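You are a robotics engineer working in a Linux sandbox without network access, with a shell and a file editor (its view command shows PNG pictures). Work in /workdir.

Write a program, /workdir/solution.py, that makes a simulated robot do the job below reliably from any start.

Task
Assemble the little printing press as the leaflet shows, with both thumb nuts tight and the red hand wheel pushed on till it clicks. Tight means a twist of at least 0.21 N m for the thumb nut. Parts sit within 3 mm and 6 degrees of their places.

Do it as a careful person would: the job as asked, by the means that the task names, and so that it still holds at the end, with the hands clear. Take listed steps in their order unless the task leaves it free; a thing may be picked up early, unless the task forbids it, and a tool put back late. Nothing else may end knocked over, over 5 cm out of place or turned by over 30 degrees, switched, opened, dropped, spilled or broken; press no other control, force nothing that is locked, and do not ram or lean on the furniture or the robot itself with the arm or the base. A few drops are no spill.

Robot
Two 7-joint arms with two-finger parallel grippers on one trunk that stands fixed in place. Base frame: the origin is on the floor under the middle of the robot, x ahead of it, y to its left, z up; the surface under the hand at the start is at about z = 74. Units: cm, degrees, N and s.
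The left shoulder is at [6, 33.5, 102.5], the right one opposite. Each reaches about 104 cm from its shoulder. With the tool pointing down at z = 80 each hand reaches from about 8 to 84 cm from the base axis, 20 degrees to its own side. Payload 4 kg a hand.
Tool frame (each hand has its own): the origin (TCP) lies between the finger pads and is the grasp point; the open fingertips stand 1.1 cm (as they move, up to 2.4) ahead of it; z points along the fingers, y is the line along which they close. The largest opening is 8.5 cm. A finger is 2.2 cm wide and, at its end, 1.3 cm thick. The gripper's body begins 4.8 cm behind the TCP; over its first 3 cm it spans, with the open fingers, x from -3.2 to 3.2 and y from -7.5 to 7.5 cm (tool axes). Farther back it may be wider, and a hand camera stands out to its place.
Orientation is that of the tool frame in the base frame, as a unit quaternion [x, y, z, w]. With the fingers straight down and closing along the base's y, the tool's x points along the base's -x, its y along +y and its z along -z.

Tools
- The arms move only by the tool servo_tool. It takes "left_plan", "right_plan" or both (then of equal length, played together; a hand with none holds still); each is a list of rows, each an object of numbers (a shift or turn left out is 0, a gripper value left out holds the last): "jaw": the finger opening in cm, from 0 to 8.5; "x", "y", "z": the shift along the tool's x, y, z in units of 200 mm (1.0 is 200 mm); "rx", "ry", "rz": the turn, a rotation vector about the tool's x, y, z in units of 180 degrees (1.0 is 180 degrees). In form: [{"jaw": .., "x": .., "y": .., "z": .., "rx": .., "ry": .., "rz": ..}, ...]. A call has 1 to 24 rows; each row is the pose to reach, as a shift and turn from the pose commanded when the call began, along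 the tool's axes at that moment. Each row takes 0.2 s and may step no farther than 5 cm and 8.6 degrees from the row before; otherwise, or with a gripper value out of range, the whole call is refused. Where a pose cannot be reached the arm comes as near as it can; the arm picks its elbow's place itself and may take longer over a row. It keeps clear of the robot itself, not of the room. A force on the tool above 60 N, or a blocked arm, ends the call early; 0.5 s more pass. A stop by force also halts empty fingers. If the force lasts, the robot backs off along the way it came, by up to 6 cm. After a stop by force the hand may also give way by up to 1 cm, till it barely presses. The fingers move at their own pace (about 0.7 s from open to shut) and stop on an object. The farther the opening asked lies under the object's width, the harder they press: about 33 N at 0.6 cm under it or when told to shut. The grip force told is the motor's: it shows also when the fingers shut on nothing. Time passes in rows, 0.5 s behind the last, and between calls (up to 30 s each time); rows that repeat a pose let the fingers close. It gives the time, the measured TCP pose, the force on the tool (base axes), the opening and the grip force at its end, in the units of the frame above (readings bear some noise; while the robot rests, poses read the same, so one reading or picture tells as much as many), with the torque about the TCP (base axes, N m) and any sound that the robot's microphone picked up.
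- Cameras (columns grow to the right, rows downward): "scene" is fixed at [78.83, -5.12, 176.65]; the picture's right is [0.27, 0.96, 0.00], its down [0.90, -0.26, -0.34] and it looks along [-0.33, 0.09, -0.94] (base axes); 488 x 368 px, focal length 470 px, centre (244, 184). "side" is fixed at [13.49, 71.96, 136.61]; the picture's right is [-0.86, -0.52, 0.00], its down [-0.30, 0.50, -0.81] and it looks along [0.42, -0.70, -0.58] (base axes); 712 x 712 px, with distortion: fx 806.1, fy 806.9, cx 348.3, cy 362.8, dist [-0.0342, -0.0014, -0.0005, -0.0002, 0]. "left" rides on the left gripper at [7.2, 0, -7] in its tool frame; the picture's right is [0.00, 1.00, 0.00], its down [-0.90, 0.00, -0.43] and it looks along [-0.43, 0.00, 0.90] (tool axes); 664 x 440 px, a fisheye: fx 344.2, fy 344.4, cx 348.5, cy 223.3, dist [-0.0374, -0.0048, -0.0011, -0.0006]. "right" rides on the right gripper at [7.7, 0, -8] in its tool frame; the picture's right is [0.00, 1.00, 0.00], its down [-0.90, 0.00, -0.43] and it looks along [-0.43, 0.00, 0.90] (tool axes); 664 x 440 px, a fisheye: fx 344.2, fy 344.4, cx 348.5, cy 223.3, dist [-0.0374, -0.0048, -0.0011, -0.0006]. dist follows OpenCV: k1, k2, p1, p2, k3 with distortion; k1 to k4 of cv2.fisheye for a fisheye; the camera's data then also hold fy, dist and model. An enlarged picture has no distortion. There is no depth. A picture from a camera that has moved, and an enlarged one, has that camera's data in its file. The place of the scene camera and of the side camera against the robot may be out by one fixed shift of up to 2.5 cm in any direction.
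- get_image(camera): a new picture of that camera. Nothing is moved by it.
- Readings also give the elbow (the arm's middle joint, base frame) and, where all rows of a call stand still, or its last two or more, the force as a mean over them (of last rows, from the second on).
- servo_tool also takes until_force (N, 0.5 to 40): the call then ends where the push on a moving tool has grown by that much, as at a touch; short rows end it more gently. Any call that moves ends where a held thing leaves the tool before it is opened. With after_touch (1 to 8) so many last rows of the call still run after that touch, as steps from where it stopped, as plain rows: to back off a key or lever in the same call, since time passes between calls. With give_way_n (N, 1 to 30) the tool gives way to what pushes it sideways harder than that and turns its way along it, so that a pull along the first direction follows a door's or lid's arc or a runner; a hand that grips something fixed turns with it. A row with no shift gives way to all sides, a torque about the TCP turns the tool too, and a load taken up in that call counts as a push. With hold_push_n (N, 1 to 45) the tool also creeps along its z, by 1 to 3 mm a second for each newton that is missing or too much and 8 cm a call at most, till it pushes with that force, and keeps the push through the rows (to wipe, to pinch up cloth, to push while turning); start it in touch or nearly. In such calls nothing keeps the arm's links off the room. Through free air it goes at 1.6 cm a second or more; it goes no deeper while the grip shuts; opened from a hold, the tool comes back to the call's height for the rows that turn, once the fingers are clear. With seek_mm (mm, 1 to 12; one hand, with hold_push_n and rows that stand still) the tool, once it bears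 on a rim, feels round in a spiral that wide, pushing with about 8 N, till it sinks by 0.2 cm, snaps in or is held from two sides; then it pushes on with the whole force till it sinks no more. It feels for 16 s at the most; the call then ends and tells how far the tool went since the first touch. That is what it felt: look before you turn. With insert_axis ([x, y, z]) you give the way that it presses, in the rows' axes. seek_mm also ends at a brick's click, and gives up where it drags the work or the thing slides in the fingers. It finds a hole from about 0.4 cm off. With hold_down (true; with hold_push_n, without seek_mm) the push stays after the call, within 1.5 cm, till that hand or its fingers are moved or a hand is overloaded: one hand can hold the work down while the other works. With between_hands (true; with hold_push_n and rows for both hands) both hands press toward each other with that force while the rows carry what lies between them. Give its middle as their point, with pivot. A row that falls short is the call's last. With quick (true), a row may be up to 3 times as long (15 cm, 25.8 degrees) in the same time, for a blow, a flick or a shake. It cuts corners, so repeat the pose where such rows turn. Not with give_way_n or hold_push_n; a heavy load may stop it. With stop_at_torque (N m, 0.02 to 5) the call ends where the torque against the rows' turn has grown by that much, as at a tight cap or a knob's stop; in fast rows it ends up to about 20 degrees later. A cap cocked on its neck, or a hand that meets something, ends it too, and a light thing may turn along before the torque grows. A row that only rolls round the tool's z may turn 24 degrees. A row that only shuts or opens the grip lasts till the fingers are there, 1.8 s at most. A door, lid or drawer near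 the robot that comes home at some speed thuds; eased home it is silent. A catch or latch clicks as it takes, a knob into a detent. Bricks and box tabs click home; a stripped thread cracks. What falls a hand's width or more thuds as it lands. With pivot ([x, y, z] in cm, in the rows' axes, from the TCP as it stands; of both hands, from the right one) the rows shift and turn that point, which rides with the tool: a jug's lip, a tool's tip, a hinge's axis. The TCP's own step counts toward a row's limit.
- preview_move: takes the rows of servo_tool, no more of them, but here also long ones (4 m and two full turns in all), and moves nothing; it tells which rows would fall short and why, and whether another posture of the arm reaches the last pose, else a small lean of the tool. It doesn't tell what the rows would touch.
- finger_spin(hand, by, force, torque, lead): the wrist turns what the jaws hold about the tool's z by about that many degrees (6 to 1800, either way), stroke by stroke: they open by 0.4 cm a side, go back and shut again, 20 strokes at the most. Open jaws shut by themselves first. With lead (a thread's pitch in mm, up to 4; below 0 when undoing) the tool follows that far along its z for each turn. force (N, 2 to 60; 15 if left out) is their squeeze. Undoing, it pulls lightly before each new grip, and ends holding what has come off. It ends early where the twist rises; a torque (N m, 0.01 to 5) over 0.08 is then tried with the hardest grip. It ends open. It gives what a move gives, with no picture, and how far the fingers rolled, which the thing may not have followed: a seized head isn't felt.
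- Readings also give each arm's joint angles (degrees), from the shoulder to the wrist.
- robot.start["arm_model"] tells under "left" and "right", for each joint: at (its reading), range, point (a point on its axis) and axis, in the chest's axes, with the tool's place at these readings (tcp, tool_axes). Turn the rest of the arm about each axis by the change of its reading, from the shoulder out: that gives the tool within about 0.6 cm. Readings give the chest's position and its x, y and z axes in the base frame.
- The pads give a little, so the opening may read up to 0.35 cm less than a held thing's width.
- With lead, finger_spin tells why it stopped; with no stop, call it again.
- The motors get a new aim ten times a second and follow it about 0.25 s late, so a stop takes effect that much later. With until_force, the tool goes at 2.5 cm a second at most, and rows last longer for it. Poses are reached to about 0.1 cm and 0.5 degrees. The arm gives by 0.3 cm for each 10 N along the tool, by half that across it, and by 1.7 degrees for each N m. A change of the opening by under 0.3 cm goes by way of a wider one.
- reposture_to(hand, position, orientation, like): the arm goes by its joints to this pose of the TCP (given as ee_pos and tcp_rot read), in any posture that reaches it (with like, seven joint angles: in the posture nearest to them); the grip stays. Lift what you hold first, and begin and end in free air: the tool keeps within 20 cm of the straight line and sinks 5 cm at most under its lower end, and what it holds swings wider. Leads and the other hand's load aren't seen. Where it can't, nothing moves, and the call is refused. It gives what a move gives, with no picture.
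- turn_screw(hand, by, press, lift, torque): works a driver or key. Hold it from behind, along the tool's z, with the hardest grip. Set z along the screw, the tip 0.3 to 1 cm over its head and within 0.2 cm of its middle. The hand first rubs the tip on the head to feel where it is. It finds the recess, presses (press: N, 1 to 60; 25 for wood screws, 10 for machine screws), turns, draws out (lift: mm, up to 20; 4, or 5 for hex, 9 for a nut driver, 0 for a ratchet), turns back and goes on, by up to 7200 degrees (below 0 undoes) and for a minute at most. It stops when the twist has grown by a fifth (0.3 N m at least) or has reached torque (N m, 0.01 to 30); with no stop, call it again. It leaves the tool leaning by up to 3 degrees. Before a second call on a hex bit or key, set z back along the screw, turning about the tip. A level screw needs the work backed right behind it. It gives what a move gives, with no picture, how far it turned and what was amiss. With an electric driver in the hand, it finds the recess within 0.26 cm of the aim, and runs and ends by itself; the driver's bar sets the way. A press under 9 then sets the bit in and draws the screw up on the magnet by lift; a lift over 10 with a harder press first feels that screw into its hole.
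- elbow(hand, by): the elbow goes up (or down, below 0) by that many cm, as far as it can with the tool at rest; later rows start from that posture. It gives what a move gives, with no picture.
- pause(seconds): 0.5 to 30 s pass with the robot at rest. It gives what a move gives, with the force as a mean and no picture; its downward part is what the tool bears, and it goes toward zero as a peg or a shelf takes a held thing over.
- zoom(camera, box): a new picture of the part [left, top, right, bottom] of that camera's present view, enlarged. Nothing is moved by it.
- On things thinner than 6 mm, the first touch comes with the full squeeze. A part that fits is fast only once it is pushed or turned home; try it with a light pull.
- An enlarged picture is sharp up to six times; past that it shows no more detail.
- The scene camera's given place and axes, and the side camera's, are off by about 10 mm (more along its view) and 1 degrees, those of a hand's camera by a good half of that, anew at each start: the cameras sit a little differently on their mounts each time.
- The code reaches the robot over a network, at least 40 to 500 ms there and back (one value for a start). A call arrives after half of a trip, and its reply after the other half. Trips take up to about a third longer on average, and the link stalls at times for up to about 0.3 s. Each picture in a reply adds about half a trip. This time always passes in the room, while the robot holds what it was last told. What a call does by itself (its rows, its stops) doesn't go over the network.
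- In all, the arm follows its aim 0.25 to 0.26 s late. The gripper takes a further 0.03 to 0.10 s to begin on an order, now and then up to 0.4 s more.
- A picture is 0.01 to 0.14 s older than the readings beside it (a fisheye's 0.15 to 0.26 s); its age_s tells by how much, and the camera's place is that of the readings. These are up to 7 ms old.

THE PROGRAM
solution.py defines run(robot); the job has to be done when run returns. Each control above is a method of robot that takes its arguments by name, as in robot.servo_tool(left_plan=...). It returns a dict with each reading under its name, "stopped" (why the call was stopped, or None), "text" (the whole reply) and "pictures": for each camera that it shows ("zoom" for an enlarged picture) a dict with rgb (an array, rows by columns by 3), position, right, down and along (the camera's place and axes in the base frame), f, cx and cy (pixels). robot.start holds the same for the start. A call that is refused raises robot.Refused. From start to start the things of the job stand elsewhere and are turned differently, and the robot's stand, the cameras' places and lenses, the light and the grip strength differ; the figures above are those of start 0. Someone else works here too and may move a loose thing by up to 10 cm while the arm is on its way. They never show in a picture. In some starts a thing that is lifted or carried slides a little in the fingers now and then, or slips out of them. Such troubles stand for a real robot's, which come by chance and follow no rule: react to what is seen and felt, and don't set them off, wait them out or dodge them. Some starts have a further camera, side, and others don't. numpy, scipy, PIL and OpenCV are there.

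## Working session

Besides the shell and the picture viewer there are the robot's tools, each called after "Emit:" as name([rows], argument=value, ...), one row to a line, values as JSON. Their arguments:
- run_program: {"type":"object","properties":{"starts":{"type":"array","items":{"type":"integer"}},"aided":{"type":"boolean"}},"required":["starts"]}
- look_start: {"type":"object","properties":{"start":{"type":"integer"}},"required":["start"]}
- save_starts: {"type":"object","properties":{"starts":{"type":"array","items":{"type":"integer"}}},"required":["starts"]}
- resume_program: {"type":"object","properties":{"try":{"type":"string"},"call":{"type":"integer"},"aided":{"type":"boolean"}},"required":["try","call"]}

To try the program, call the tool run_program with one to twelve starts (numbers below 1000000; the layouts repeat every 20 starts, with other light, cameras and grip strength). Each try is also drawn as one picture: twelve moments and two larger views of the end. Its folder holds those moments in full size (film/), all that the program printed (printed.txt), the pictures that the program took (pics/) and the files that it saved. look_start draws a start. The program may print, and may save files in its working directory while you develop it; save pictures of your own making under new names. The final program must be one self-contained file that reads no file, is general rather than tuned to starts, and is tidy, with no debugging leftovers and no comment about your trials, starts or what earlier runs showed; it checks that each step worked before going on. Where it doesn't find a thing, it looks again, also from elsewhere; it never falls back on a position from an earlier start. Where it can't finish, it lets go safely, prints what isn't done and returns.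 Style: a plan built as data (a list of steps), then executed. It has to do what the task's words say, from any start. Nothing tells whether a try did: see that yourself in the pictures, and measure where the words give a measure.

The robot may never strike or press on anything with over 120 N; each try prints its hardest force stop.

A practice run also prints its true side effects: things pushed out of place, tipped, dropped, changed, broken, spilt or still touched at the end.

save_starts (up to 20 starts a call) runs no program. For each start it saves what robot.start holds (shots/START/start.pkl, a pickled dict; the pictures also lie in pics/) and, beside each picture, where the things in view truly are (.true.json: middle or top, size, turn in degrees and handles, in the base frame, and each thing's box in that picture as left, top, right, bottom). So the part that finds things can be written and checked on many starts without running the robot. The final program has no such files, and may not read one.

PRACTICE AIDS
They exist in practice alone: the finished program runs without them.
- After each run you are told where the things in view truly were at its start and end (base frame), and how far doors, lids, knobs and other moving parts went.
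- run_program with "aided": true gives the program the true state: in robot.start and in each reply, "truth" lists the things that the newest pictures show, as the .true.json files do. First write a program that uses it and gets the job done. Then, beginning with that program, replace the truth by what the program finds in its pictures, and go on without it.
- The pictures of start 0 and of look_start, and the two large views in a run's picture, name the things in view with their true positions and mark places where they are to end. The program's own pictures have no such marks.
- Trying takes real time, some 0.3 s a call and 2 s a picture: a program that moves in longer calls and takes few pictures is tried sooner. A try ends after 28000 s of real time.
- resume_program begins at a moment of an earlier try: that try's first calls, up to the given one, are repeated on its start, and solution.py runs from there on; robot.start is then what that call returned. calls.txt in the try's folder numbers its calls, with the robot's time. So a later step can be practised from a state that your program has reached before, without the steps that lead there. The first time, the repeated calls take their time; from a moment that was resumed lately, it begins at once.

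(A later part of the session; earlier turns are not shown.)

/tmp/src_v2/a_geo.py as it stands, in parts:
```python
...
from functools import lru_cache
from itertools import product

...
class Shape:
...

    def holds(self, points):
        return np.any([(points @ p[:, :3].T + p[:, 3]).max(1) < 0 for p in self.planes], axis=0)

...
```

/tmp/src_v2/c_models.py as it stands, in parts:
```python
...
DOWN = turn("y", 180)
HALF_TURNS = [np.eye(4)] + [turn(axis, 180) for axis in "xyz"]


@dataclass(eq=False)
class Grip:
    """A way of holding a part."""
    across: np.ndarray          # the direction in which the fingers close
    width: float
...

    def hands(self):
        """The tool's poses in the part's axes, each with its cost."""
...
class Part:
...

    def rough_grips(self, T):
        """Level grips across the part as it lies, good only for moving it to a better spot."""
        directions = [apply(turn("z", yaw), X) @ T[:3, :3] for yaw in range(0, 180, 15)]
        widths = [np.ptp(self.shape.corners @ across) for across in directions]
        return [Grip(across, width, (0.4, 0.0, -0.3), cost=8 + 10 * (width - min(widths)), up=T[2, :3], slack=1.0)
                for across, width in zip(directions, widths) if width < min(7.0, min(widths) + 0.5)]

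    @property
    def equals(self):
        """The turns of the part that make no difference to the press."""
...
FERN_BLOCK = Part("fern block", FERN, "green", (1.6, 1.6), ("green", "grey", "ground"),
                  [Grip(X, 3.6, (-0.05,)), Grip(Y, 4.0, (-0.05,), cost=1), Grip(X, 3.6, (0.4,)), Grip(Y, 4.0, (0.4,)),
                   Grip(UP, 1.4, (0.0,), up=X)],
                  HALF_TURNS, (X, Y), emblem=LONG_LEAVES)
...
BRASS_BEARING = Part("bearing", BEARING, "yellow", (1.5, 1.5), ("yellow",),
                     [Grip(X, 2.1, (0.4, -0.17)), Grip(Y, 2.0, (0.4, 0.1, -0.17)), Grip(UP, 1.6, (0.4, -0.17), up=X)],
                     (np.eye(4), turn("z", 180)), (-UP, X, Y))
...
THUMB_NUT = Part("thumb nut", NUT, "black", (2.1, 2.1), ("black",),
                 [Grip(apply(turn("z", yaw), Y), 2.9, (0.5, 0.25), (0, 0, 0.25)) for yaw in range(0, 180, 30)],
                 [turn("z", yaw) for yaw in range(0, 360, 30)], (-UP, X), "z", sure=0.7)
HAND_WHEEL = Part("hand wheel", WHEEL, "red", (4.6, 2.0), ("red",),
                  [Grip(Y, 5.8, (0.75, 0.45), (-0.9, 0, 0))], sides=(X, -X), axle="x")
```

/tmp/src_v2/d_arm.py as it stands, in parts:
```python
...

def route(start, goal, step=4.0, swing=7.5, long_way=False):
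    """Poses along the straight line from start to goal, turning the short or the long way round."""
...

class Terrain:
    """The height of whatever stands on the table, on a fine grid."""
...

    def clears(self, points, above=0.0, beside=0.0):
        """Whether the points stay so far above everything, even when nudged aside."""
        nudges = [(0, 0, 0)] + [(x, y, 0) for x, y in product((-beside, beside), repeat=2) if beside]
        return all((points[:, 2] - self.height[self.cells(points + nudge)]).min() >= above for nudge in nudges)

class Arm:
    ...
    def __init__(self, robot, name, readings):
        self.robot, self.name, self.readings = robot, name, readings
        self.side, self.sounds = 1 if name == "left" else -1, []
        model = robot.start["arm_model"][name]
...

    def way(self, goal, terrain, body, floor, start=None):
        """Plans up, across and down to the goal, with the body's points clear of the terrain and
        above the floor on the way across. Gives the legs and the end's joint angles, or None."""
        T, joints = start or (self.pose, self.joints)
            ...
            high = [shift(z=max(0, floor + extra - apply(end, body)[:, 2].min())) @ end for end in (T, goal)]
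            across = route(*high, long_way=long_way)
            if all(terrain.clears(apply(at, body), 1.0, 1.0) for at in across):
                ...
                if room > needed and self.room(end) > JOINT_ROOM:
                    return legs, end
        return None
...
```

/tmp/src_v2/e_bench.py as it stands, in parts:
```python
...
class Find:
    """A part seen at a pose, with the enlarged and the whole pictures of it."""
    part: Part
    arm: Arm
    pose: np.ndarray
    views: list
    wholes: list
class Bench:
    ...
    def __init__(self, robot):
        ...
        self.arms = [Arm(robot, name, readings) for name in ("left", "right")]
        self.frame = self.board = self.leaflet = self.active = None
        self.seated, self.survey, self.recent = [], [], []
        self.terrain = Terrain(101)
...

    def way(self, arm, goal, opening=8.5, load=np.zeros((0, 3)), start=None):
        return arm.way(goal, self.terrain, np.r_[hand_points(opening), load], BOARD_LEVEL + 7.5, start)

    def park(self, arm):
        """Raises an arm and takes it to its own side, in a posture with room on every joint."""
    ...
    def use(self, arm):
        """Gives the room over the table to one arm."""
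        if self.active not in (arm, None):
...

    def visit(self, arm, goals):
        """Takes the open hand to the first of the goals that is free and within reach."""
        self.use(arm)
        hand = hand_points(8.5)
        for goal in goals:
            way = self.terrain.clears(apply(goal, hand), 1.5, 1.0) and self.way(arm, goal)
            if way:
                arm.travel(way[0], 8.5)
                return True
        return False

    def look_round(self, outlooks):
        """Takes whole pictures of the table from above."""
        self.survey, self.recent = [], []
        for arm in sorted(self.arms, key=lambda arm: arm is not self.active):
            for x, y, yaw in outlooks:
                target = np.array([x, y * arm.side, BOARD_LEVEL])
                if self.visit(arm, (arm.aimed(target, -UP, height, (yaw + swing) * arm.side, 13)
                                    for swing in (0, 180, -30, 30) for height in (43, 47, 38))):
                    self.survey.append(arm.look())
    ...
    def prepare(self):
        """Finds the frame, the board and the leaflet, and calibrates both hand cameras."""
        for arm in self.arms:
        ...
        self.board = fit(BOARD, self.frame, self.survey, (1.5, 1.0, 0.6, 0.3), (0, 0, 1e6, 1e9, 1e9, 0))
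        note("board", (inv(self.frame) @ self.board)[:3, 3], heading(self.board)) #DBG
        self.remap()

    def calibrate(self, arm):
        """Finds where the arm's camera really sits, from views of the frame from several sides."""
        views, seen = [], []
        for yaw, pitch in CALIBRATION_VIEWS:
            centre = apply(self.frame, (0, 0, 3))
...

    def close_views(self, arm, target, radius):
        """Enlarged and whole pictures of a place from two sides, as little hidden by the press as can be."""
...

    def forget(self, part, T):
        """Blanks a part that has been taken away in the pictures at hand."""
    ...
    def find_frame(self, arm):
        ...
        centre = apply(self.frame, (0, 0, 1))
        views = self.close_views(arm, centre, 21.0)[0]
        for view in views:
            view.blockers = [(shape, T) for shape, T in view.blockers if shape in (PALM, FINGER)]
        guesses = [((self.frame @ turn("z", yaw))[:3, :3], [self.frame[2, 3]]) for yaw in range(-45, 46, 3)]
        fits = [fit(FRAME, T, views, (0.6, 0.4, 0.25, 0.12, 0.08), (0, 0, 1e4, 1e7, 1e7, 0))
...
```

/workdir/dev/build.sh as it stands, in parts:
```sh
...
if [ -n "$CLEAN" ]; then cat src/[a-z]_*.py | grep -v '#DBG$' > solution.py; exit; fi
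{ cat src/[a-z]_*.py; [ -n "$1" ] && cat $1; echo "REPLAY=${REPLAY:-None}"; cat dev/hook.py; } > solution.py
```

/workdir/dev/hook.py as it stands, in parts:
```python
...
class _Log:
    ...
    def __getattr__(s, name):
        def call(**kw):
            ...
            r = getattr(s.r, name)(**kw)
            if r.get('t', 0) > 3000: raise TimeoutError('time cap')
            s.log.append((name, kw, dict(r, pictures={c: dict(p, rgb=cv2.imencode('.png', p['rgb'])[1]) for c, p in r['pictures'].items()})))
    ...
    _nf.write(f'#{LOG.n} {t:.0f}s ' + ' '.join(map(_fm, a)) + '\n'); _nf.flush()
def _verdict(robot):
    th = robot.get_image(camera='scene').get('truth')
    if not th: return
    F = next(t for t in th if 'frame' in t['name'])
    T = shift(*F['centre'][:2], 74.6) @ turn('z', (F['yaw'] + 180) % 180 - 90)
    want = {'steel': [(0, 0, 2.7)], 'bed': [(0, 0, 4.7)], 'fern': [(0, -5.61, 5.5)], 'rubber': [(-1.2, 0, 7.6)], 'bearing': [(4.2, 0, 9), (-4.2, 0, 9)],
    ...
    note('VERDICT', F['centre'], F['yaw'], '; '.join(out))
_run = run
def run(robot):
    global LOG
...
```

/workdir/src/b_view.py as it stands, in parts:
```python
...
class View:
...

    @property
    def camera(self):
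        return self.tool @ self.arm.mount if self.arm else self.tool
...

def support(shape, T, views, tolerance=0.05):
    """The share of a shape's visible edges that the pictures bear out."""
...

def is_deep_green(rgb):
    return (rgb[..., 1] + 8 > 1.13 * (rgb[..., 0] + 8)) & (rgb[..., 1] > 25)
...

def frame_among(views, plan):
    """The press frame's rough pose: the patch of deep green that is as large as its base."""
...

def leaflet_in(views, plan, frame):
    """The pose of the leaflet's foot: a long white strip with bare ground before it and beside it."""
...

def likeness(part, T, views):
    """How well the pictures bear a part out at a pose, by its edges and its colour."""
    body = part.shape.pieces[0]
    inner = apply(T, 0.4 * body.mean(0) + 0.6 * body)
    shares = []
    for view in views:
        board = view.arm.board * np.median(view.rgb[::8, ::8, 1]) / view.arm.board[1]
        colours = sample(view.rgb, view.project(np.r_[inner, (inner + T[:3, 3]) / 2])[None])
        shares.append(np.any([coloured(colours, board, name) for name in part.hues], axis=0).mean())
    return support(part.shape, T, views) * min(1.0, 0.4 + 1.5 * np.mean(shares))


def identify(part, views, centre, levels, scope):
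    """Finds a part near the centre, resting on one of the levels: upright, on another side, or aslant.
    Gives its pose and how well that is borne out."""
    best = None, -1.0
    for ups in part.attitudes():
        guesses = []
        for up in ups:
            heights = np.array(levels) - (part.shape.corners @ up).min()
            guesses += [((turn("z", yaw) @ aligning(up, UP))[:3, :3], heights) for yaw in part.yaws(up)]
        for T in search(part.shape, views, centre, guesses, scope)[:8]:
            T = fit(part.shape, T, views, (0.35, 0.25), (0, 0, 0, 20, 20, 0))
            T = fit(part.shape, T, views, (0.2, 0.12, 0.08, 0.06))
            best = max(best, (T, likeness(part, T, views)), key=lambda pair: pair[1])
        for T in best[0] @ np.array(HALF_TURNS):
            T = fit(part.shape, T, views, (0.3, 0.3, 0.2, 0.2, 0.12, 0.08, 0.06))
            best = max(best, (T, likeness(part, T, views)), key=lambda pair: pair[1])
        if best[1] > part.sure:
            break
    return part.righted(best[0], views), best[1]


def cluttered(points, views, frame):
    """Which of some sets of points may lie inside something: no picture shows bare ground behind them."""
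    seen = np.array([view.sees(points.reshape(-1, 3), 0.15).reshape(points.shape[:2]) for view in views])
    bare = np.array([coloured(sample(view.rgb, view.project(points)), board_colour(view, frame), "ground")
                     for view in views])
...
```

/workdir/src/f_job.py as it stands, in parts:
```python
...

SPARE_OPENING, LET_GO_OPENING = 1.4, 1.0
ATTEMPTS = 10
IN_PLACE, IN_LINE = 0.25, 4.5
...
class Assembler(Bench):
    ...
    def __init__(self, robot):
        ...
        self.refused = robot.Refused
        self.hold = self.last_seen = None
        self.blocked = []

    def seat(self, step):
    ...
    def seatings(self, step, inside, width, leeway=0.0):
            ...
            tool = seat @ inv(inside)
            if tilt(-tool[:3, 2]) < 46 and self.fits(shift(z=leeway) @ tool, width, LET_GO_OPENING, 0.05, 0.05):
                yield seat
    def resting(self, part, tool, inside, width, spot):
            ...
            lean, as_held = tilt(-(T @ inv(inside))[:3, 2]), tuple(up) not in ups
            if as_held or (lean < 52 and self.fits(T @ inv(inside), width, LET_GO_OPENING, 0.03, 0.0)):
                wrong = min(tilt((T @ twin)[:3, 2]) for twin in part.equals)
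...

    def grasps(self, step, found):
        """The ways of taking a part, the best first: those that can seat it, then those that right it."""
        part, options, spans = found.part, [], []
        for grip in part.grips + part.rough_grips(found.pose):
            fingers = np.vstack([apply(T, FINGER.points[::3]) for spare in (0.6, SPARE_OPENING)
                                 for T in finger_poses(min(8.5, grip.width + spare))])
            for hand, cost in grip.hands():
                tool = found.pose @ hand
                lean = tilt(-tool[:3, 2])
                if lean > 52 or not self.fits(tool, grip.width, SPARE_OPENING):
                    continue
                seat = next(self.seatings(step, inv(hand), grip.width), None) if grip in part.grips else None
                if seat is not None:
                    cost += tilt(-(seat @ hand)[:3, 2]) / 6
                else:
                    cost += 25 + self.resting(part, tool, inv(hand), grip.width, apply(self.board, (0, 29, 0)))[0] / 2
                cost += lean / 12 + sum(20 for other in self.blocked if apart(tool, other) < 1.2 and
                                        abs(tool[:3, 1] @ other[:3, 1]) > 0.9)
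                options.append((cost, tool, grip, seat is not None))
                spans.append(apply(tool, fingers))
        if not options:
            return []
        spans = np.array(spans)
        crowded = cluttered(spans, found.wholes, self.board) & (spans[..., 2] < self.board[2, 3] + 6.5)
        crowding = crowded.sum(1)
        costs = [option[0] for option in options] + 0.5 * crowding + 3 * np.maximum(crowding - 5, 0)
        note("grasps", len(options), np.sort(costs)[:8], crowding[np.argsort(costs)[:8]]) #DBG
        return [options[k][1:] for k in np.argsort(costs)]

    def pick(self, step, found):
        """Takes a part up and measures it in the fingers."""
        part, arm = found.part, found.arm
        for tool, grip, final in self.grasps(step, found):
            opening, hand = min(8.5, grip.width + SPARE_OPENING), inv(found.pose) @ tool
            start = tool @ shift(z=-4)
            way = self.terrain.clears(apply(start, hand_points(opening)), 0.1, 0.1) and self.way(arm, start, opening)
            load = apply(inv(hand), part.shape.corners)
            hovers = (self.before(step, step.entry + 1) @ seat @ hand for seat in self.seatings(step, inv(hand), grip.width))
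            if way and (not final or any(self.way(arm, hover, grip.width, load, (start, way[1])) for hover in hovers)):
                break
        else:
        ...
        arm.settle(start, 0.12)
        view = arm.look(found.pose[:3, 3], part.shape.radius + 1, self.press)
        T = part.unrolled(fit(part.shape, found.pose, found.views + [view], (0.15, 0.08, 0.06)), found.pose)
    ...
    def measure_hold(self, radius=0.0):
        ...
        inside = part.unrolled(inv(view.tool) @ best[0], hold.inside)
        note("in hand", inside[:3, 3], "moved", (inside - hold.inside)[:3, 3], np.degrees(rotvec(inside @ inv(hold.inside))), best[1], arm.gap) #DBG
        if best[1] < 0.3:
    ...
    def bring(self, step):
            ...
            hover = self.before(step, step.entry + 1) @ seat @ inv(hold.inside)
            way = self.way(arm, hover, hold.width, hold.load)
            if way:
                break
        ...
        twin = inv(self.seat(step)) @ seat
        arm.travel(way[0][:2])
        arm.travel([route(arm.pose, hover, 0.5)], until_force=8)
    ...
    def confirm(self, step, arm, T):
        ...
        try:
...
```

```bash
cd /workdir; cat > /tmp/e2.py <<'E'
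exec(open('/workdir/dev/ed.py').read())
# ---- geometry
sub('a_geo.py','''    def holds(self, points):
        return np.any([(points @ p[:, :3].T + p[:, 3]).max(1) < 0 for p in self.planes], axis=0)''',
'''    def holds(self, points, depth=0.0):
        return np.any([(points @ p[:, :3].T + p[:, 3]).max(1) < -depth for p in self.planes], axis=0)''')
# ---- vision
between('b_view.py','def support(','def is_deep_green','''def agreement(shape, T, views, tolerance=0.05):
    """For each visible edge sample of a shape, how well the pictures bear it out, from 0 to 1."""
    offset, clarity = np.hstack([view.edges(shape, T, 2 * tolerance)[2:] for view in views])
    return np.minimum(2 * clarity, 1) * np.exp(-(offset / tolerance) ** 2)


def support(shape, T, views, tolerance=0.05):
    """The share of a shape's visible edges that the pictures bear out."""
    agreed = agreement(shape, T, views, tolerance)
    return agreed.sum() / max(len(agreed), 25)


def best_fit(shape, guesses, view, stiffness, axes=np.eye(3)):
    """Fits a shape from one guess after another until the picture bears it out well; gives the best
    pose and its support."""
    best = None, -1.0
    for rank, guess in enumerate(guesses):
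        T = fit(shape, guess, [view], (0.3, 0.2, 0.12, 0.08, 0.05, 0.05), stiffness, axes)
        best = max(best, (T, support(shape, T, [view], 0.04) - 0.04 * (rank > 0)), key=lambda pair: pair[1])
        if best[1] > 0.8:
            break
    return best


''')
between('b_view.py','def frame_among','def frame_among'[:0]+'def leaflet_in','''def changes(before, after, spots):
    """Of the spots, those at which two pictures of the fixed camera differ."""
    changed = norm(after.tone - before.tone, axis=2) > 0.045
    changed = cv2.morphologyEx(changed.astype(np.uint8), cv2.MORPH_CLOSE, np.ones((5, 5)))
    _, _, sizes, middles = cv2.connectedComponentsWithStats(changed)
    pixels, found = after.project(spots), []
    for middle in middles[1:][sizes[1:, cv2.CC_STAT_AREA] >= 8]:
        misses = norm(pixels - middle, axis=1)
        if misses.min() < 4:
            found.append(spots[np.argmin(misses - 0.3 * spots[:, 2])])
    return found


def frame_among(views, plan):
    """The press frame's rough pose: the patch of deep green that is as large as its base."""
    seen = [plan.seen(view) for view in views]
    green = sum(plan.laid(view, is_deep_green(view.rgb)) * mask for view, mask in zip(views, seen))
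    green = (green / np.maximum(sum(seen), 1)).astype(np.float32)
    found = []
    for yaw in range(-90, 90, 3):
        scores = plan.share(green, yaw, (12, 19)) - plan.share(green, yaw, (16, 23), (12, 19))
        found += [(score, shift(*place[:2], BOARD_LEVEL) @ turn("z", yaw))
                  for score, place in plan.peaks(scores, 0.35, 200)]
    return max(found, key=lambda pair: pair[0], default=(0, None))[1]


''')
between('b_view.py','def likeness','def cluttered','''def likeness(part, T, views):
    """How much speaks for a part at a pose in all, and the share of its edges and colour that does."""
    body = part.shape.pieces[0]
    inner = apply(T, 0.4 * body.mean(0) + 0.6 * body)
    shares = []
    for view in views:
        board = view.arm.board * np.median(view.rgb[::8, ::8, 1]) / view.arm.board[1]
        colours = sample(view.rgb, view.project(np.r_[inner, (inner + T[:3, 3]) / 2])[None])
        shares.append(np.any([coloured(colours, board, name) for name in part.hues], axis=0).mean())
    agreed = agreement(part.shape, T, views) * min(1.0, 0.4 + 1.5 * np.mean(shares))
    return (agreed - 0.3).sum(), agreed.sum() / max(len(agreed), 0.15 * len(part.shape.points[part.shape.sharp]), 25)


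def identify(part, views, centre, levels, scope, possible):
    """Finds a part near the centre, resting on one of the levels: upright, on another side, or aslant.
    Gives its pose and how well that is borne out."""
    def weigh(poses):
        return [(*likeness(part, T, views), T) for T in poses if possible(part, T, 0.25)]

    ranked = [(-np.inf, 0.0, pose(centre))]
    for ups in part.attitudes():
        guesses = []
        for up in ups:
            heights = np.array(levels) - (part.shape.corners @ up).min()
            guesses += [((turn("z", yaw) @ aligning(up, UP))[:3, :3], heights) for yaw in part.yaws(up)]
        hits = islice((T for T in search(part.shape, views, centre, guesses, scope) if possible(part, T, 0.45)), 8)
        hits = [fit(part.shape, T, views, (0.35, 0.25), (0, 0, 0, 20, 20, 0)) for T in hits]
        ranked += weigh(fit(part.shape, T, views, (0.2, 0.12, 0.08, 0.06)) for T in hits)
        ranked += weigh(fit(part.shape, T, views, (0.3, 0.3, 0.2, 0.2, 0.12, 0.08, 0.06))
                        for T in max(ranked, key=lambda hit: hit[0])[2] @ np.array(HALF_TURNS))
        _, score, T = max(ranked, key=lambda hit: hit[0])
        if score > part.sure:
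            break
    return part.righted(T, views), score


''')
sub('a_geo.py','from itertools import product','from itertools import islice, product')
# ---- grips
between('c_models.py','    def hands(self):','@dataclass(eq=False)\nclass Part','''    def hands(self, corners):
        """The tool's poses in the axes of a part with these corners, each with its cost."""
        square = pose(self.centre, np.c_[np.cross(self.up, self.across), self.across, np.negative(self.up)])
        for lean, side, (rank, depth) in product(range(0, 360, 15), (0, 180), enumerate(self.depths)):
            hand = square @ turn("y", lean) @ turn("z", side)
            if depth - ((corners - self.centre) @ hand[:3, 2]).min() > LEAST_PURCHASE:
                yield hand @ shift(z=depth - fingertip(self.width)), self.cost + rank + 12 * max(0, -0.2 - depth)


''')
sub('c_models.py','''HALF_TURNS = [np.eye(4)] + [turn(axis, 180) for axis in "xyz"]
''','''HALF_TURNS = [np.eye(4)] + [turn(axis, 180) for axis in "xyz"]
LEAST_PURCHASE = 0.4
''')
between('c_models.py','    def rough_grips','    @property\n    def equals','''    def rough_grips(self, T):
        """Level grips across the part as it lies, good only for moving it to a better spot."""
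        directions = [apply(turn("z", yaw), X) @ T[:3, :3] for yaw in range(0, 180, 15)]
        widths = [np.ptp(self.shape.corners @ across) for across in directions]
        return [Grip(across, width, (0.4, 0.0, -0.3), cost=8 + 15 * (width - min(widths)), up=T[2, :3],
                     slack=0.6 + width - min(widths))
                for across, width in zip(directions, widths) if width < min(7.0, min(widths) + 2.0)]

''')
sub('c_models.py','''                  [Grip(X, 3.6, (-0.05,)), Grip(Y, 4.0, (-0.05,), cost=1), Grip(X, 3.6, (0.4,)), Grip(Y, 4.0, (0.4,)),
                   Grip(UP, 1.4, (0.0,), up=X)],''','''                  [Grip(X, 3.6, (-0.05, 0.4, -0.27, -0.5, -0.8)), Grip(Y, 4.0, (-0.05, 0.4, -0.27, -0.5, -0.8), cost=1),
                   Grip(UP, 1.4, (0.0, -0.8), up=X)],''')
sub('c_models.py','''                     [Grip(X, 2.1, (0.4, -0.17)), Grip(Y, 2.0, (0.4, 0.1, -0.17)), Grip(UP, 1.6, (0.4, -0.17), up=X)],''',
'''                     [Grip(X, 2.1, (0.4, -0.17, -0.35)), Grip(Y, 2.0, (0.4, 0.1, -0.17, -0.35)),
                      Grip(UP, 1.6, (0.4, -0.17, -0.35), up=X)],''')
sub('c_models.py','''2.9, (0.5, 0.25), (0, 0, 0.25))''','''2.9, (0.5, 0.25, -0.1, -0.45), (0, 0, 0.25))''')
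sub('c_models.py','''[Grip(Y, 5.8, (0.75, 0.45), (-0.9, 0, 0))]''','''[Grip(Y, 5.8, (0.75, 0.45, 0.15, -0.2, -0.5), (-0.9, 0, 0))]''')
# ---- arm
between('d_arm.py','def route(','class Terrain','''def polyline(stations, shares):
    """The points at these shares of the way along a line through the stations."""
    run = np.r_[0, np.cumsum(norm(np.diff(stations, axis=0), axis=1))]
    return np.transpose([np.interp(shares * run[-1], run, values) for values in np.transpose(stations)])


def length(stations):
    return norm(np.diff(stations, axis=0), axis=1).sum()


def route(start, goal, step=4.0, swing=7.5, long_way=False, via=()):
    """Poses from start to goal, straight or by way of some places, turning the short or the long way round."""
    change = goal @ inv(start)
    yaw = heading(change)
    lean = rotvec(turn("z", -yaw) @ change)
    if long_way:
        yaw -= np.copysign(360, yaw)
    stations = [start[:3, 3], *[(x, y, max(start[2, 3], goal[2, 3])) for x, y in via], goal[:3, 3]]
    count = int(np.ceil(max(length(stations) / step, np.hypot(yaw, np.degrees(norm(lean))) / swing, 1)))
    shares = np.arange(1, count + 1) / count
    return [pose(position, spin(UP * np.radians(share * yaw)) @ spin(share * lean) @ start[:3, :3])
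            for share, position in zip(shares, polyline(stations, shares))]


@dataclass
class Way:
    """A planned move of an arm: up, across and down."""
    arm: "Arm"
    legs: list
    joints: np.ndarray          # the joint angles at its end
    parks_first: bool = False


''')
sub('d_arm.py','''    def clears(self, points,''','''    def under(self, points):
        return self.height[self.cells(points)]

    def clears(self, points,''')
sub('d_arm.py','self.height[self.cells(points + nudge)]','self.under(points + nudge)')
sub('d_arm.py','''    def way(self, goal, terrain, body, floor, start=None):
        """Plans up, across and down to the goal, with the body's points clear of the terrain and
        above the floor on the way across. Gives the legs and the end's joint angles, or None."""''',
'''    def way(self, goal, terrain, body, floor, start=None, via=()):
        """Plans a way to the goal, with the body's points clear of the terrain and above the floor
        on the way across; None if there is none."""''')
sub('d_arm.py','across = route(*high, long_way=long_way)','across = route(*high, long_way=long_way, via=via)')
sub('d_arm.py','return legs, end','return Way(self, legs, end)')
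sub('d_arm.py','''self.side, self.sounds = 1 if name == "left" else -1, []''','''self.side, self.sounds, self.parked = 1 if name == "left" else -1, [], None''')
# ---- bench
sub('e_bench.py','''        self.frame = self.board = self.leaflet = self.active = None
''','''        self.robot, self.scene_error = robot, np.eye(4)
        self.frame = self.board = self.leaflet = self.active = self.before = None
''')
between('e_bench.py','    def way(self, arm','    def park','''    def way(self, arm, goal, opening=8.5, load=np.zeros((0, 3)), start=None, via=()):
        return arm.way(goal, self.terrain, np.r_[hand_points(opening), load], BOARD_LEVEL + 7.5, start, via)

    def ways(self, goal, opening):
        """Ways to a goal for an empty hand: for the arm at work from where it is, then for either
        arm from its parking place."""
        arms = sorted(self.arms, key=lambda arm: (arm is not self.active, -arm.side * goal[1, 3]))
        for arm, start in [(arm, None) for arm in arms if arm is self.active] + [(arm, arm.parked) for arm in arms]:
            way = self.way(arm, goal, opening, start=start)
            if way:
                way.parks_first = start is not None
                yield way

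    def go(self, way, opening):
        if way.parks_first and way.arm is self.active:
            self.park(way.arm)
        self.use(way.arm)
        way.arm.travel(way.legs, opening)

    def way_round(self, arm, goal, opening, load):
        """A way for a loaded hand that passes over the press, and by the table's edge, as little as it can."""
        def cost(via):
            stations = np.array([ends[0], *via, ends[1]])
            x, y, _ = polyline(stations, np.linspace(0, 1, 60)).T
            return length(stations) * (1 + 6 * np.mean((abs(x) < 7) & (abs(y) < 11)) + 3 * np.mean(x < -7))

        ends = apply(inv(self.frame), [arm.pose[:3, 3], goal[:3, 3]]) * (1, 1, 0)
        posts = box((-8, 0, 9.5), (-13, 0, 13), [0])
        via = min((via for count in range(4) for via in permutations(posts, count)), key=cost)
        via = [apply(self.frame, post)[:2] for post in via]
        return self.way(arm, goal, opening, load, via=via) or self.way(arm, goal, opening, load)

''')
sub('a_geo.py','islice, product','islice, permutations, product')
sub('e_bench.py','''        self.active = None
        note("parked"''','''        arm.parked, self.active = (arm.pose, arm.joints), None
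        note("parked"''')
between('e_bench.py','    def visit','    def look_round','''    def visit(self, arm, goals):
        """Takes the open hand to the first of the goals that is free and within reach."""
        goals = list(goals)
        for start, goal in product((None, arm.parked) if arm is self.active else (None,), goals):
            way = self.terrain.clears(apply(goal, hand_points(8.5)), 1.5, 1.0) and self.way(arm, goal, start=start)
            if way:
                way.parks_first = start is not None
                self.go(way, 8.5)
                return True
        return False

    def overview(self):
        """The fixed camera's picture of the table, with both arms out of the way."""
        self.use(None)
        self.arms[0].command("pause", seconds=0.5)
        picture = self.robot.get_image(camera="scene")["pictures"]["scene"]
        return View(picture, None, self.scene_error @ camera_pose(picture), [])

''')
sub('e_bench.py','''        """Gives the room over the table to one arm."""''','''        """Gives the room over the table to one arm, or to none."""''')
sub('e_bench.py','''        note("board", (inv(self.frame) @ self.board)[:3, 3], heading(self.board)) #DBG
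        self.remap()
''','''        note("board", (inv(self.frame) @ self.board)[:3, 3], heading(self.board)) #DBG
        self.remap()
        view = self.overview()
        seen = frame_among([view], Plan(self.board[:3, 3], (16, 20), 0.4))
        seen = self.board if seen is None else pose(seen[:3, 3], self.board[:3, :3])
        self.scene_error = self.board @ inv(fit(BOARD, seen, [view], (3, 2, 1.5, 1, 0.6), (0, 0, 0, 1e6, 1e6, 0)))
''')
sub('e_bench.py','and calibrates both hand cameras.','and calibrates the cameras.')
between('e_bench.py','    def close_views','    def forget','''    def viewpoints(self, arm, target, radius, taken):
        """Poses from which to look at a place, the least hidden by the press first, all well away
        from the views already taken."""
        rim, now, goals = target + lathe([(0, min(radius, 3.0))], sides=8), arm.pose, []
        for lean, bearing in product((18, 30), range(0, 360, 45)):
            sight = apply(turn("z", bearing) @ turn("y", lean), -UP)
            if any(sight @ unit(target - view.eye) > np.cos(np.radians(30)) for view in taken):
                continue
            hidden = sum(shape.hides(apply(inv(T), target - 25 * sight), apply(inv(T), rim)).sum()
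                         for shape, T in self.press)
            for farther, swing in product((0, 6, 14), (0, 45, -45, 90, -90, 180)):
                yaw = heading(now @ DOWN) + swing
                ahead = np.degrees(np.arcsin(apply(turn("z", -yaw), sight)[0]))
                goal = arm.aimed(target, sight, 20 + radius * 0.7 + farther, yaw, np.clip(ahead + 8, 8, 35))
                goals.append((3 * hidden + farther + abs(swing) / 20 + 0.1 * apart(goal, now) + 40 * (1 + sight[2]), goal))
        return [goal for _, goal in sorted(goals, key=lambda pair: pair[0])]

    def close_views(self, first, target, radius, margin=2.5):
        """Enlarged pictures of a place from two sides, by the first arm if it can; whole ones are kept too."""
        views, self.recent = [], []
        for _ in range(2):
            if not any(self.visit(arm, self.viewpoints(arm, target, radius, views))
                       for arm in sorted(self.arms, key=lambda arm: arm is not first)):
                return []
            first = self.active
            views.append(first.look(target, radius + margin, self.press))
            self.recent.append(first.look(bodies=self.press + [(LEAFLET, self.leaflet)], settled=True))
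        return views

    def examine(self, part, place, scope):
        """Looks closely at a place; gives the part if it lies within the scope of it."""
        offset = place[1] - self.frame[1, 3] / 2
        arm = self.active if self.active and abs(offset) < 4 else self.arms[int(offset < 0)]
        views = self.close_views(arm, place, part.shape.radius, scope + 0.7)
        T, score = identify(part, views, place, self.levels(place, scope), scope, self.possible) if views else (None, 0)
        if views: note("examined", part.name, place, T[:3, 3], heading(T), tilt(T[:3, 2]), score, self.active.name, self.active.joints) #DBG
        if score < 0.52 or any(other is part and apart(self.frame @ seat, T) < 1 for other, seat in self.seated):
            return None
        for view in self.recent:
            view.blockers.append((part.shape, T))
        return Find(part, T, views, list(self.recent))

    def possible(self, part, T, slack):
        """Whether a part could lie at a pose without sinking into the table, the board or the press."""
        corners, core = apply(T, part.shape.corners), apply(T, 0.6 * part.shape.corners)
        on_board = BOARD.holds(apply(inv(self.board), corners) * (1, 1, 0) - (0, 0, BOARD_THICKNESS / 2), 0.2)
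        return (corners[:, 2] > self.board[2, 3] - BOARD_THICKNESS * ~on_board - slack - 0.1).all() and \\
            not any(shape.holds(apply(inv(at), core), slack).any() for shape, at in self.press)

    def levels(self, place, scope):
        """The heights of the surfaces on which something near a place may rest."""
        heights = self.terrain.under(place + box(*[np.arange(-scope, scope + 0.1, 0.4)] * 2, [0]))
        heights = np.r_[heights, np.repeat(self.board[2, 3] + np.array([-BOARD_THICKNESS, 0, 0.6]), 3)]
        bins, counts = np.unique(np.rint(heights / 0.6), return_counts=True)
        return [np.median(heights[np.rint(heights / 0.6) == k]) for k in bins[counts > 2]]

    def leads(self, part, near, lost):
        """Places worth a look, each with its scope: where the part was last known unless it was lost
        there, where the table has changed since the step began, and where the part's colour shows."""
        plan = Plan(apply(self.board, (4, 0, 1.3)), (27, 58), 0.3)
        if near is not None:
            if not lost:
                yield near, 1.8
            spots = plan.points.reshape(-1, 3)
            spots = np.c_[spots[:, :2], self.terrain.under(spots) + 0.8]
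            places = sorted(changes(self.before, self.overview(), spots), key=lambda place: norm((place - near)[:2]))
            note("changes", near, places) #DBG
            yield from ((place, 3.0) for place in places[:4])
        tried = []
        for outlooks in (None, *OUTLOOKS):
            if outlooks:
                self.look_round(outlooks)
            for _ in range(3 if outlooks else 2):
                places = sightings(part, self.survey + self.recent, plan, self.board,
                                   self.press + [(LEAFLET, self.leaflet)])
                places = [place for place in places if all(norm(place - other) > 2 for other in tried)][:1]
                tried += places
                yield from ((place, 1.8) for place in places)

    def locate(self, part, near=None, lost=False):
        for place, scope in self.leads(part, near, lost):
            found = self.examine(part, place, scope)
            if found:
                return found
        raise DeadEnd(f"the {part.name} is not to be seen")

''')
sub('e_bench.py','''    part: Part
    arm: Arm
    pose: np.ndarray
    views''','''    part: Part
    pose: np.ndarray
    views''')
sub('e_bench.py','''        views = self.close_views(arm, centre, 21.0)[0]
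''','''        views = self.close_views(arm, centre, 21.0)
        if not views:
            raise Setback("the press frame cannot be looked at")
''')
sub('e_bench.py','self.active = self.before = None','self.active = self.reference = None')
sub('e_bench.py','changes(self.before,','changes(self.reference,')
# ---- job
sub('f_job.py','''SPARE_OPENING, LET_GO_OPENING = 1.4, 1.0
ATTEMPTS = 10''','''SPARE_OPENING, NARROW_OPENING, LET_GO_OPENING = 1.4, 0.6, 1.0
MOST_LEAN = 62
ATTEMPTS = 16''')
sub('f_job.py','''        self.hold = self.last_seen = None
        self.blocked = []''','''        self.hold = self.last_seen = None
        self.blocked, self.lost = [], False''')
sub('f_job.py','if tilt(-tool[:3, 2]) < 46 and','if tilt(-tool[:3, 2]) < MOST_LEAN and')
sub('f_job.py','(lean < 52 and self.fits','(lean < MOST_LEAN and self.fits')
between('f_job.py','    def grasps','        view = arm.look(found.pose','''    def grasps(self, step, found):
        """The ways of taking a part, the best first: those that can seat it, then those that right it."""
        part, options, spans = found.part, [], []
        for grip in part.grips + part.rough_grips(found.pose):
            for hand, cost in grip.hands(part.shape.corners):
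                tool = found.pose @ hand
                lean = tilt(-tool[:3, 2])
                spares = [spare for spare in (SPARE_OPENING, NARROW_OPENING)
                          if lean < MOST_LEAN and self.fits(tool, grip.width, spare, 0.05, 0.05)]
                if not spares:
                    continue
                seat = next(self.seatings(step, inv(hand), grip.width), None) if grip in part.grips else None
                if seat is not None:
                    cost += tilt(-(seat @ hand)[:3, 2]) / 6
                else:
                    cost += 25 + self.resting(part, tool, inv(hand), grip.width, apply(self.board, (0, 29, 0)))[0] / 2
                cost += lean / 12 + sum(20 for other in self.blocked if apart(tool, other) < 1.2 and
                                        abs(tool[:3, 1] @ other[:3, 1]) > 0.9)
                for spare in spares:
                    opening = min(8.5, grip.width + spare)
                    options.append((cost + 6 * (spare < SPARE_OPENING), tool, grip, opening, seat is not None))
                    spans.append(apply(tool, np.vstack([apply(T, FINGER.points[::3]) for gap in (opening - spare / 2, opening)
                                                        for T in finger_poses(gap)])))
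        if not options:
            return []
        spans = np.array(spans)
        crowded = cluttered(spans, found.wholes, self.board) & (spans[..., 2] < self.board[2, 3] + 6.5)
        crowding = crowded.sum(1)
        costs = [option[0] for option in options] + 0.5 * crowding + 3 * np.maximum(crowding - 5, 0)
        note("grasps", len(options), np.sort(costs)[:8], crowding[np.argsort(costs)[:8]]) #DBG
        return [options[k][1:] for k in np.argsort(costs)]

    def approaches(self, step, found):
        """The grasps that an arm can reach, and carry on to the seat if they are meant to, with their ways."""
        for tool, grip, opening, final in self.grasps(step, found)[:150]:
            start, inside = tool @ shift(z=-4), inv(tool) @ found.pose
            if not self.terrain.clears(apply(start, hand_points(opening)), 0.1, 0.1):
                continue
            load = apply(inside, found.part.shape.corners)
            hovers = [self.before(step, step.entry + 1) @ seat @ inv(inside)
                      for seat in self.seatings(step, inside, grip.width)]
            for way in self.ways(start, opening):
                if way.arm.room(way.arm.follow(way.joints, [tool])[1]) > JOINT_ROOM / 2 and \\
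                        (not final or any(self.way(way.arm, hover, grip.width, load, (start, way.joints)) for hover in hovers)):
                    yield way, tool, grip, opening, final

    def pick(self, step, found):
        """Takes a part up and measures it in the fingers."""
        part, approach = found.part, next(self.approaches(step, found), None)
        if not approach:
            raise Setback(f"there is no way to grasp the {part.name}")
        way, tool, grip, opening, final = approach
        arm, hand, start = way.arm, inv(found.pose) @ tool, tool @ shift(z=-4)
        note("grasp", arm.name, tool[:3, 3], heading(tool @ DOWN), tilt(-tool[:3, 2]), grip.width, opening, final) #DBG
        self.go(way, opening)
        arm.settle(start, 0.12)
''')
sub('f_job.py','''            self.last_seen = None
            self.forget(part, found.pose)
''','''            self.lost = True
            self.forget(part, found.pose)
''')
between('f_job.py','        best = None, -1.0\n        for slide','        note("in hand"','''        guesses = (view.tool @ shift(aside, 0, out) @ pose(hold.inside[:3, 3]) @ turn("y", pitch) @ turn("x", roll)
                   @ pose(axes=hold.inside[:3, :3]) for aside, out, pitch, roll in SLIDES)
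        best = best_fit(part.shape, guesses, view, (0.3, 0.3, 1, 3, 1, 3), view.tool[:3, :3])
        inside = part.unrolled(inv(view.tool) @ best[0], hold.inside)
''')
sub('f_job.py','''            way = self.way(arm, hover, hold.width, hold.load)
''','''            way = self.way_round(arm, hover, hold.width, hold.load)
''')
sub('f_job.py','arm.travel(way[0][:2])','arm.travel(way.legs[:2])')
sub('f_job.py','''        T = fit(part.shape, guess, [view], (0.3, 0.2, 0.12, 0.08), (1, 1, 5, 10, 10, 1))
        score = support(part.shape, T, [view], 0.07)
''','''        guesses = (self.before(step, short) @ guess @ turn(axis, lean) for short, axis, lean in MISSEATINGS)
        T, score = best_fit(part.shape, guesses, view, (1, 1, 5, 4, 4, 1))
''')
sub('f_job.py','if score < 0.45 or self','if score < 0.35 or self')
sub('f_job.py','''

@dataclass
class Step:''','''MISSEATINGS = [(0, "x", 0), *product([0.25], "xy", (-6, 6)), (0.5, "x", 0)]


@dataclass
class Step:''')
between('f_job.py','        yaws = sorted(heading(T)','        try:\n            arm.travel([route(arm.pose, grasp','''        grasps = sorted((pose(centre) @ turn("z", heading(T) + yaw) @ DOWN for yaw in range(0, 360, 30)),
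                        key=lambda grasp: angle(grasp, arm.pose))
        options = [(way, grasp) for grasp in grasps for way in self.ways(shift(z=2.5) @ grasp, width + SPARE_OPENING)]
        if not options:
            raise Setback("the thumb nut is out of reach")
        way, grasp = min(options, key=lambda option: option[0].parks_first)
        arm = way.arm
        self.go(way, width + SPARE_OPENING)
''')
between('f_job.py','        arm.roll(-30, rows=5)','        note("twists"','''        arm.roll(-36, rows=5)
        arm.set_jaw(0)
        if abs(arm.gap - width) > 0.35:
            raise Setback("the thumb nut is not on its stud")
        twists = [0.0, 0.0]
        while len(twists) < 22 and np.mean(sorted(twists)[-2:]) < 0.9 * TIGHTENING_TWIST:
            arm.roll(2)
            twists.append(arm.reading("torque")[2])
''')
sub('f_job.py','return sum(twist > 0.9 * TIGHTENING_TWIST for twist in twists) >= 2','return np.mean(sorted(twists)[-2:]) >= 0.9 * TIGHTENING_TWIST')
sub('f_job.py','''                    self.way(arm, shift(z=2) @ tool, hold.width, hold.load)
                if way:
                    arm.travel(way[0])''','''                    self.way_round(arm, shift(z=2) @ tool, hold.width, hold.load)
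                if way:
                    arm.travel(way.legs)''')
between('f_job.py','        if self.hold and self.hold.arm.gap < 0.5:','            self.pick(step, found)','''        if self.hold and self.hold.arm.gap < 0.5:
            self.last_seen, self.hold, self.lost = self.hold.pose[:3, 3], None, True
            self.survey, self.recent = [], []
        if not self.hold:
            found = self.locate(step.part, self.last_seen, self.lost)
            self.last_seen, self.lost = found.pose[:3, 3], False
            if self.remaining(step, found.pose) < step.enough:
                getattr(self, step.finish)(step, self.active, found.pose)
                return True
''')
sub('f_job.py','''        self.last_seen, self.blocked = None, []
''','''        self.last_seen, self.blocked, self.reference = None, [], self.overview()
''')
sub('f_job.py','''        if self.hold:
            self.lay_down()
        if self.active:
            self.park(self.active)''','''        if self.hold and self.hold.arm.gap > 0.5:
            self.lay_down()
        self.use(None)''')
sub('f_job.py','0.45, carrier=PRESS_BED)','0.45, enough=0.13, carrier=PRESS_BED)')
sub('f_job.py','''            left.pop(0)
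            assembler.stand_clear()
''','''            left.pop(0)
''')
E
python /tmp/e2.py && cat > /tmp/h.py <<'E'
exec(open('/workdir/dev/ed.py').read())
s=open('/workdir/dev/hook.py').read()
s=s.replace("""    if not th: return
    F = next(t for t in th if 'frame' in t['name'])
""","""    if not th: return
    F = next(t for r in [{'truth': th}] + [r for _, _, r in LOG.log[::-1]] for t in r.get('truth') or [] if 'frame' in t['name'])
""")
s=s.replace("""        _verdict(robot)
""","""        try: _verdict(robot)
        except Exception: note('no verdict')
""")
s=s.replace("> 3000: raise","> CAP: raise")
s=s.replace("_run = run\n",'''def _truth(name):
    for _, _, r in LOG.log[::-1][:3]:
        for t in r.get('truth') or []:
            if name in t['name']: note('   truth', t['name'], t['centre'], t['yaw'], t['tilt'])
        if r.get('truth'): return
if DROPS:
    _bring, _travel, _state = Assembler.bring, Arm.travel, dict(armed=False, done=set())
    def _b(self, step):
        rng = _state.setdefault('rng', np.random.default_rng(int(LOG.start['pictures']['scene']['rgb'].sum())))
        if step.words not in _state['done']:
            _state['done'].add(step.words)
            _state['armed'] = rng.random() < DROPS.get(step.part.name, 0)
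        _state['name'] = step.part.name
        try: return _bring(self, step)
        finally: _state['armed'] = False
    def _t(self, legs, *a, **k):
        if not _state['armed'] or len(legs) < 2: return _travel(self, legs, *a, **k)
        _state['armed'] = False
        poses, rng = legs[0] + legs[1], _state['rng']
        n = len(poses) if rng.random() < 0.25 else int(rng.integers(len(legs[0]), len(poses) + 1))
        self.play(legs[0])
        if n > len(legs[0]): self.play(poses[len(legs[0]):n])
        self.play(route(self.pose, self.pose @ turn('y', rng.normal() * 10) @ turn('x', rng.normal() * 10)))
        self.set_jaw(8.5); self.set_jaw(0)
        LOG.get_image(camera='scene'); note('INJECTED', self.pose[:3, 3]); _truth(_state['name'].split()[0])
        raise Setback('injected drop')
    Assembler.bring, Arm.travel = _b, _t
_run = run
''')
open('/workdir/dev/hook.py','w').write(s)
b=open('/workdir/dev/build.sh').read().replace('echo "REPLAY=${REPLAY:-None}";','echo "REPLAY=${REPLAY:-None}; DROPS=${DROPS:-None}; CAP=${CAP:-3000}";')
open('/workdir/dev/build.sh','w').write(b)
E
python /tmp/h.py; dev/build.sh; python -c "import solution"; rm -f notes.txt; cat dev/t_ident.py dev/t_grasp.py; grep -n "found.arm\|way\[" src/*.py
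```

```text
import sys,time
exec(open('/workdir/dev/core.py').read())
from multiprocessing import Pool
def job(s):
    B,d=load_data(f'/workdir/runs/010_start{s}'); out=[];ims=[]
    for c in d['close']:
        t=c['truth']; part=KIND[t['name']]
        if len(sys.argv)>1 and sys.argv[1] not in t['name']: continue
        t0=time.time()
        lv=[B.frame[2,3],B.frame[2,3]-0.6]
        if part in (STEEL_ROLLER,): lv=[B.frame[2,3]+0.6]
        if part in (RUBBER_ROLLER,): lv=[B.frame[2,3]+0.8]
        if part in (HAND_WHEEL,): lv=[B.frame[2,3]+0.4]
        T,sc=identify(part,c['views'],c['hint'],lv,1.5)
        tilt=np.degrees(np.arccos(abs(T[2,2]).clip(0,1)))
        out.append(f"{s} {t['name'][-12:]:12s} sc {sc:.2f} sup {support(part.shape,T,c['views']):.2f} err {(T[:3,3]-t['centre']).round(2)} tilt {tilt:.0f}/{t['tilt']} yaw {heading(T):.0f}/{t['yaw']} {time.time()-t0:.1f}s")
        ims+=[draw(v,part.shape,T) for v in c['views']]
    return out,ims
if __name__=='__main__':
    S=[100,101,102,103,104,105,108,109,112,116]
    with Pool(2) as p: R=p.map(job,S)
    L=[l for o,_ in R for l in o]
    for l in sorted(L,key=lambda l:l[4:16]): print(l)
    pickle.dump(R,open('/tmp/ident.pkl','wb'))
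exec(open('/workdir/dev/core.py').read())
import time
def note(*a):
    global last; last=a
for s in [100,101,102,103,104,105,108,109,112,116]:
    B,d=load_data(f'runs/010_start{s}')
    T=frame_among(d['survey'],Plan((48,0,75.3),(32,50),.4)); print((T[:3,3]-d['frame'][:3,3]).round(1),heading(T))
    A=Assembler.__new__(Assembler); A.__dict__.update(B.__dict__); A.board=A.frame; A.blocked=[]; A.hold=None
    lt=[t for t in d['truth'] if 'leaflet' in t['name']]
    A.leaflet=pose((lt[0]['centre'][0]-9.65,lt[0]['centre'][1],74)) if lt else A.frame@shift(21.4,0,-.6)
    for step in PLAN:
        A.remap()
        c=[c for c in d['close'] if KIND[c['truth']['name']] is step.part][-1 if 'near' in step.words else 0]
        T,sc=identify(step.part,c['views'],c['hint'],A.levels(c['hint']),1.8)
        c['whole'].blockers+=A.press+[(LEAFLET,A.leaflet),(step.part.shape,T)]
        t=time.time(); g=A.grasps(step,Find(step.part,c['views'][0].arm,T,c['views'],[c['whole']]))
        if not g: print('NONE',step.part.name); continue
        tool,grip,seats=g[0]
        if last[2][0]>1.5: print(s,step.part.name,round(sc,2),round(tilt(T[:3,2])),len(g),(inv(T)@tool)[:3,3].round(2),grip.across.round(1),round(tilt(-tool[:3,2])),seats,round(time.time()-t,1),last[2][:4].round(),last[3][:4])
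        A.seated.append((step.part,inv(A.frame)@A.seat(step)))
```

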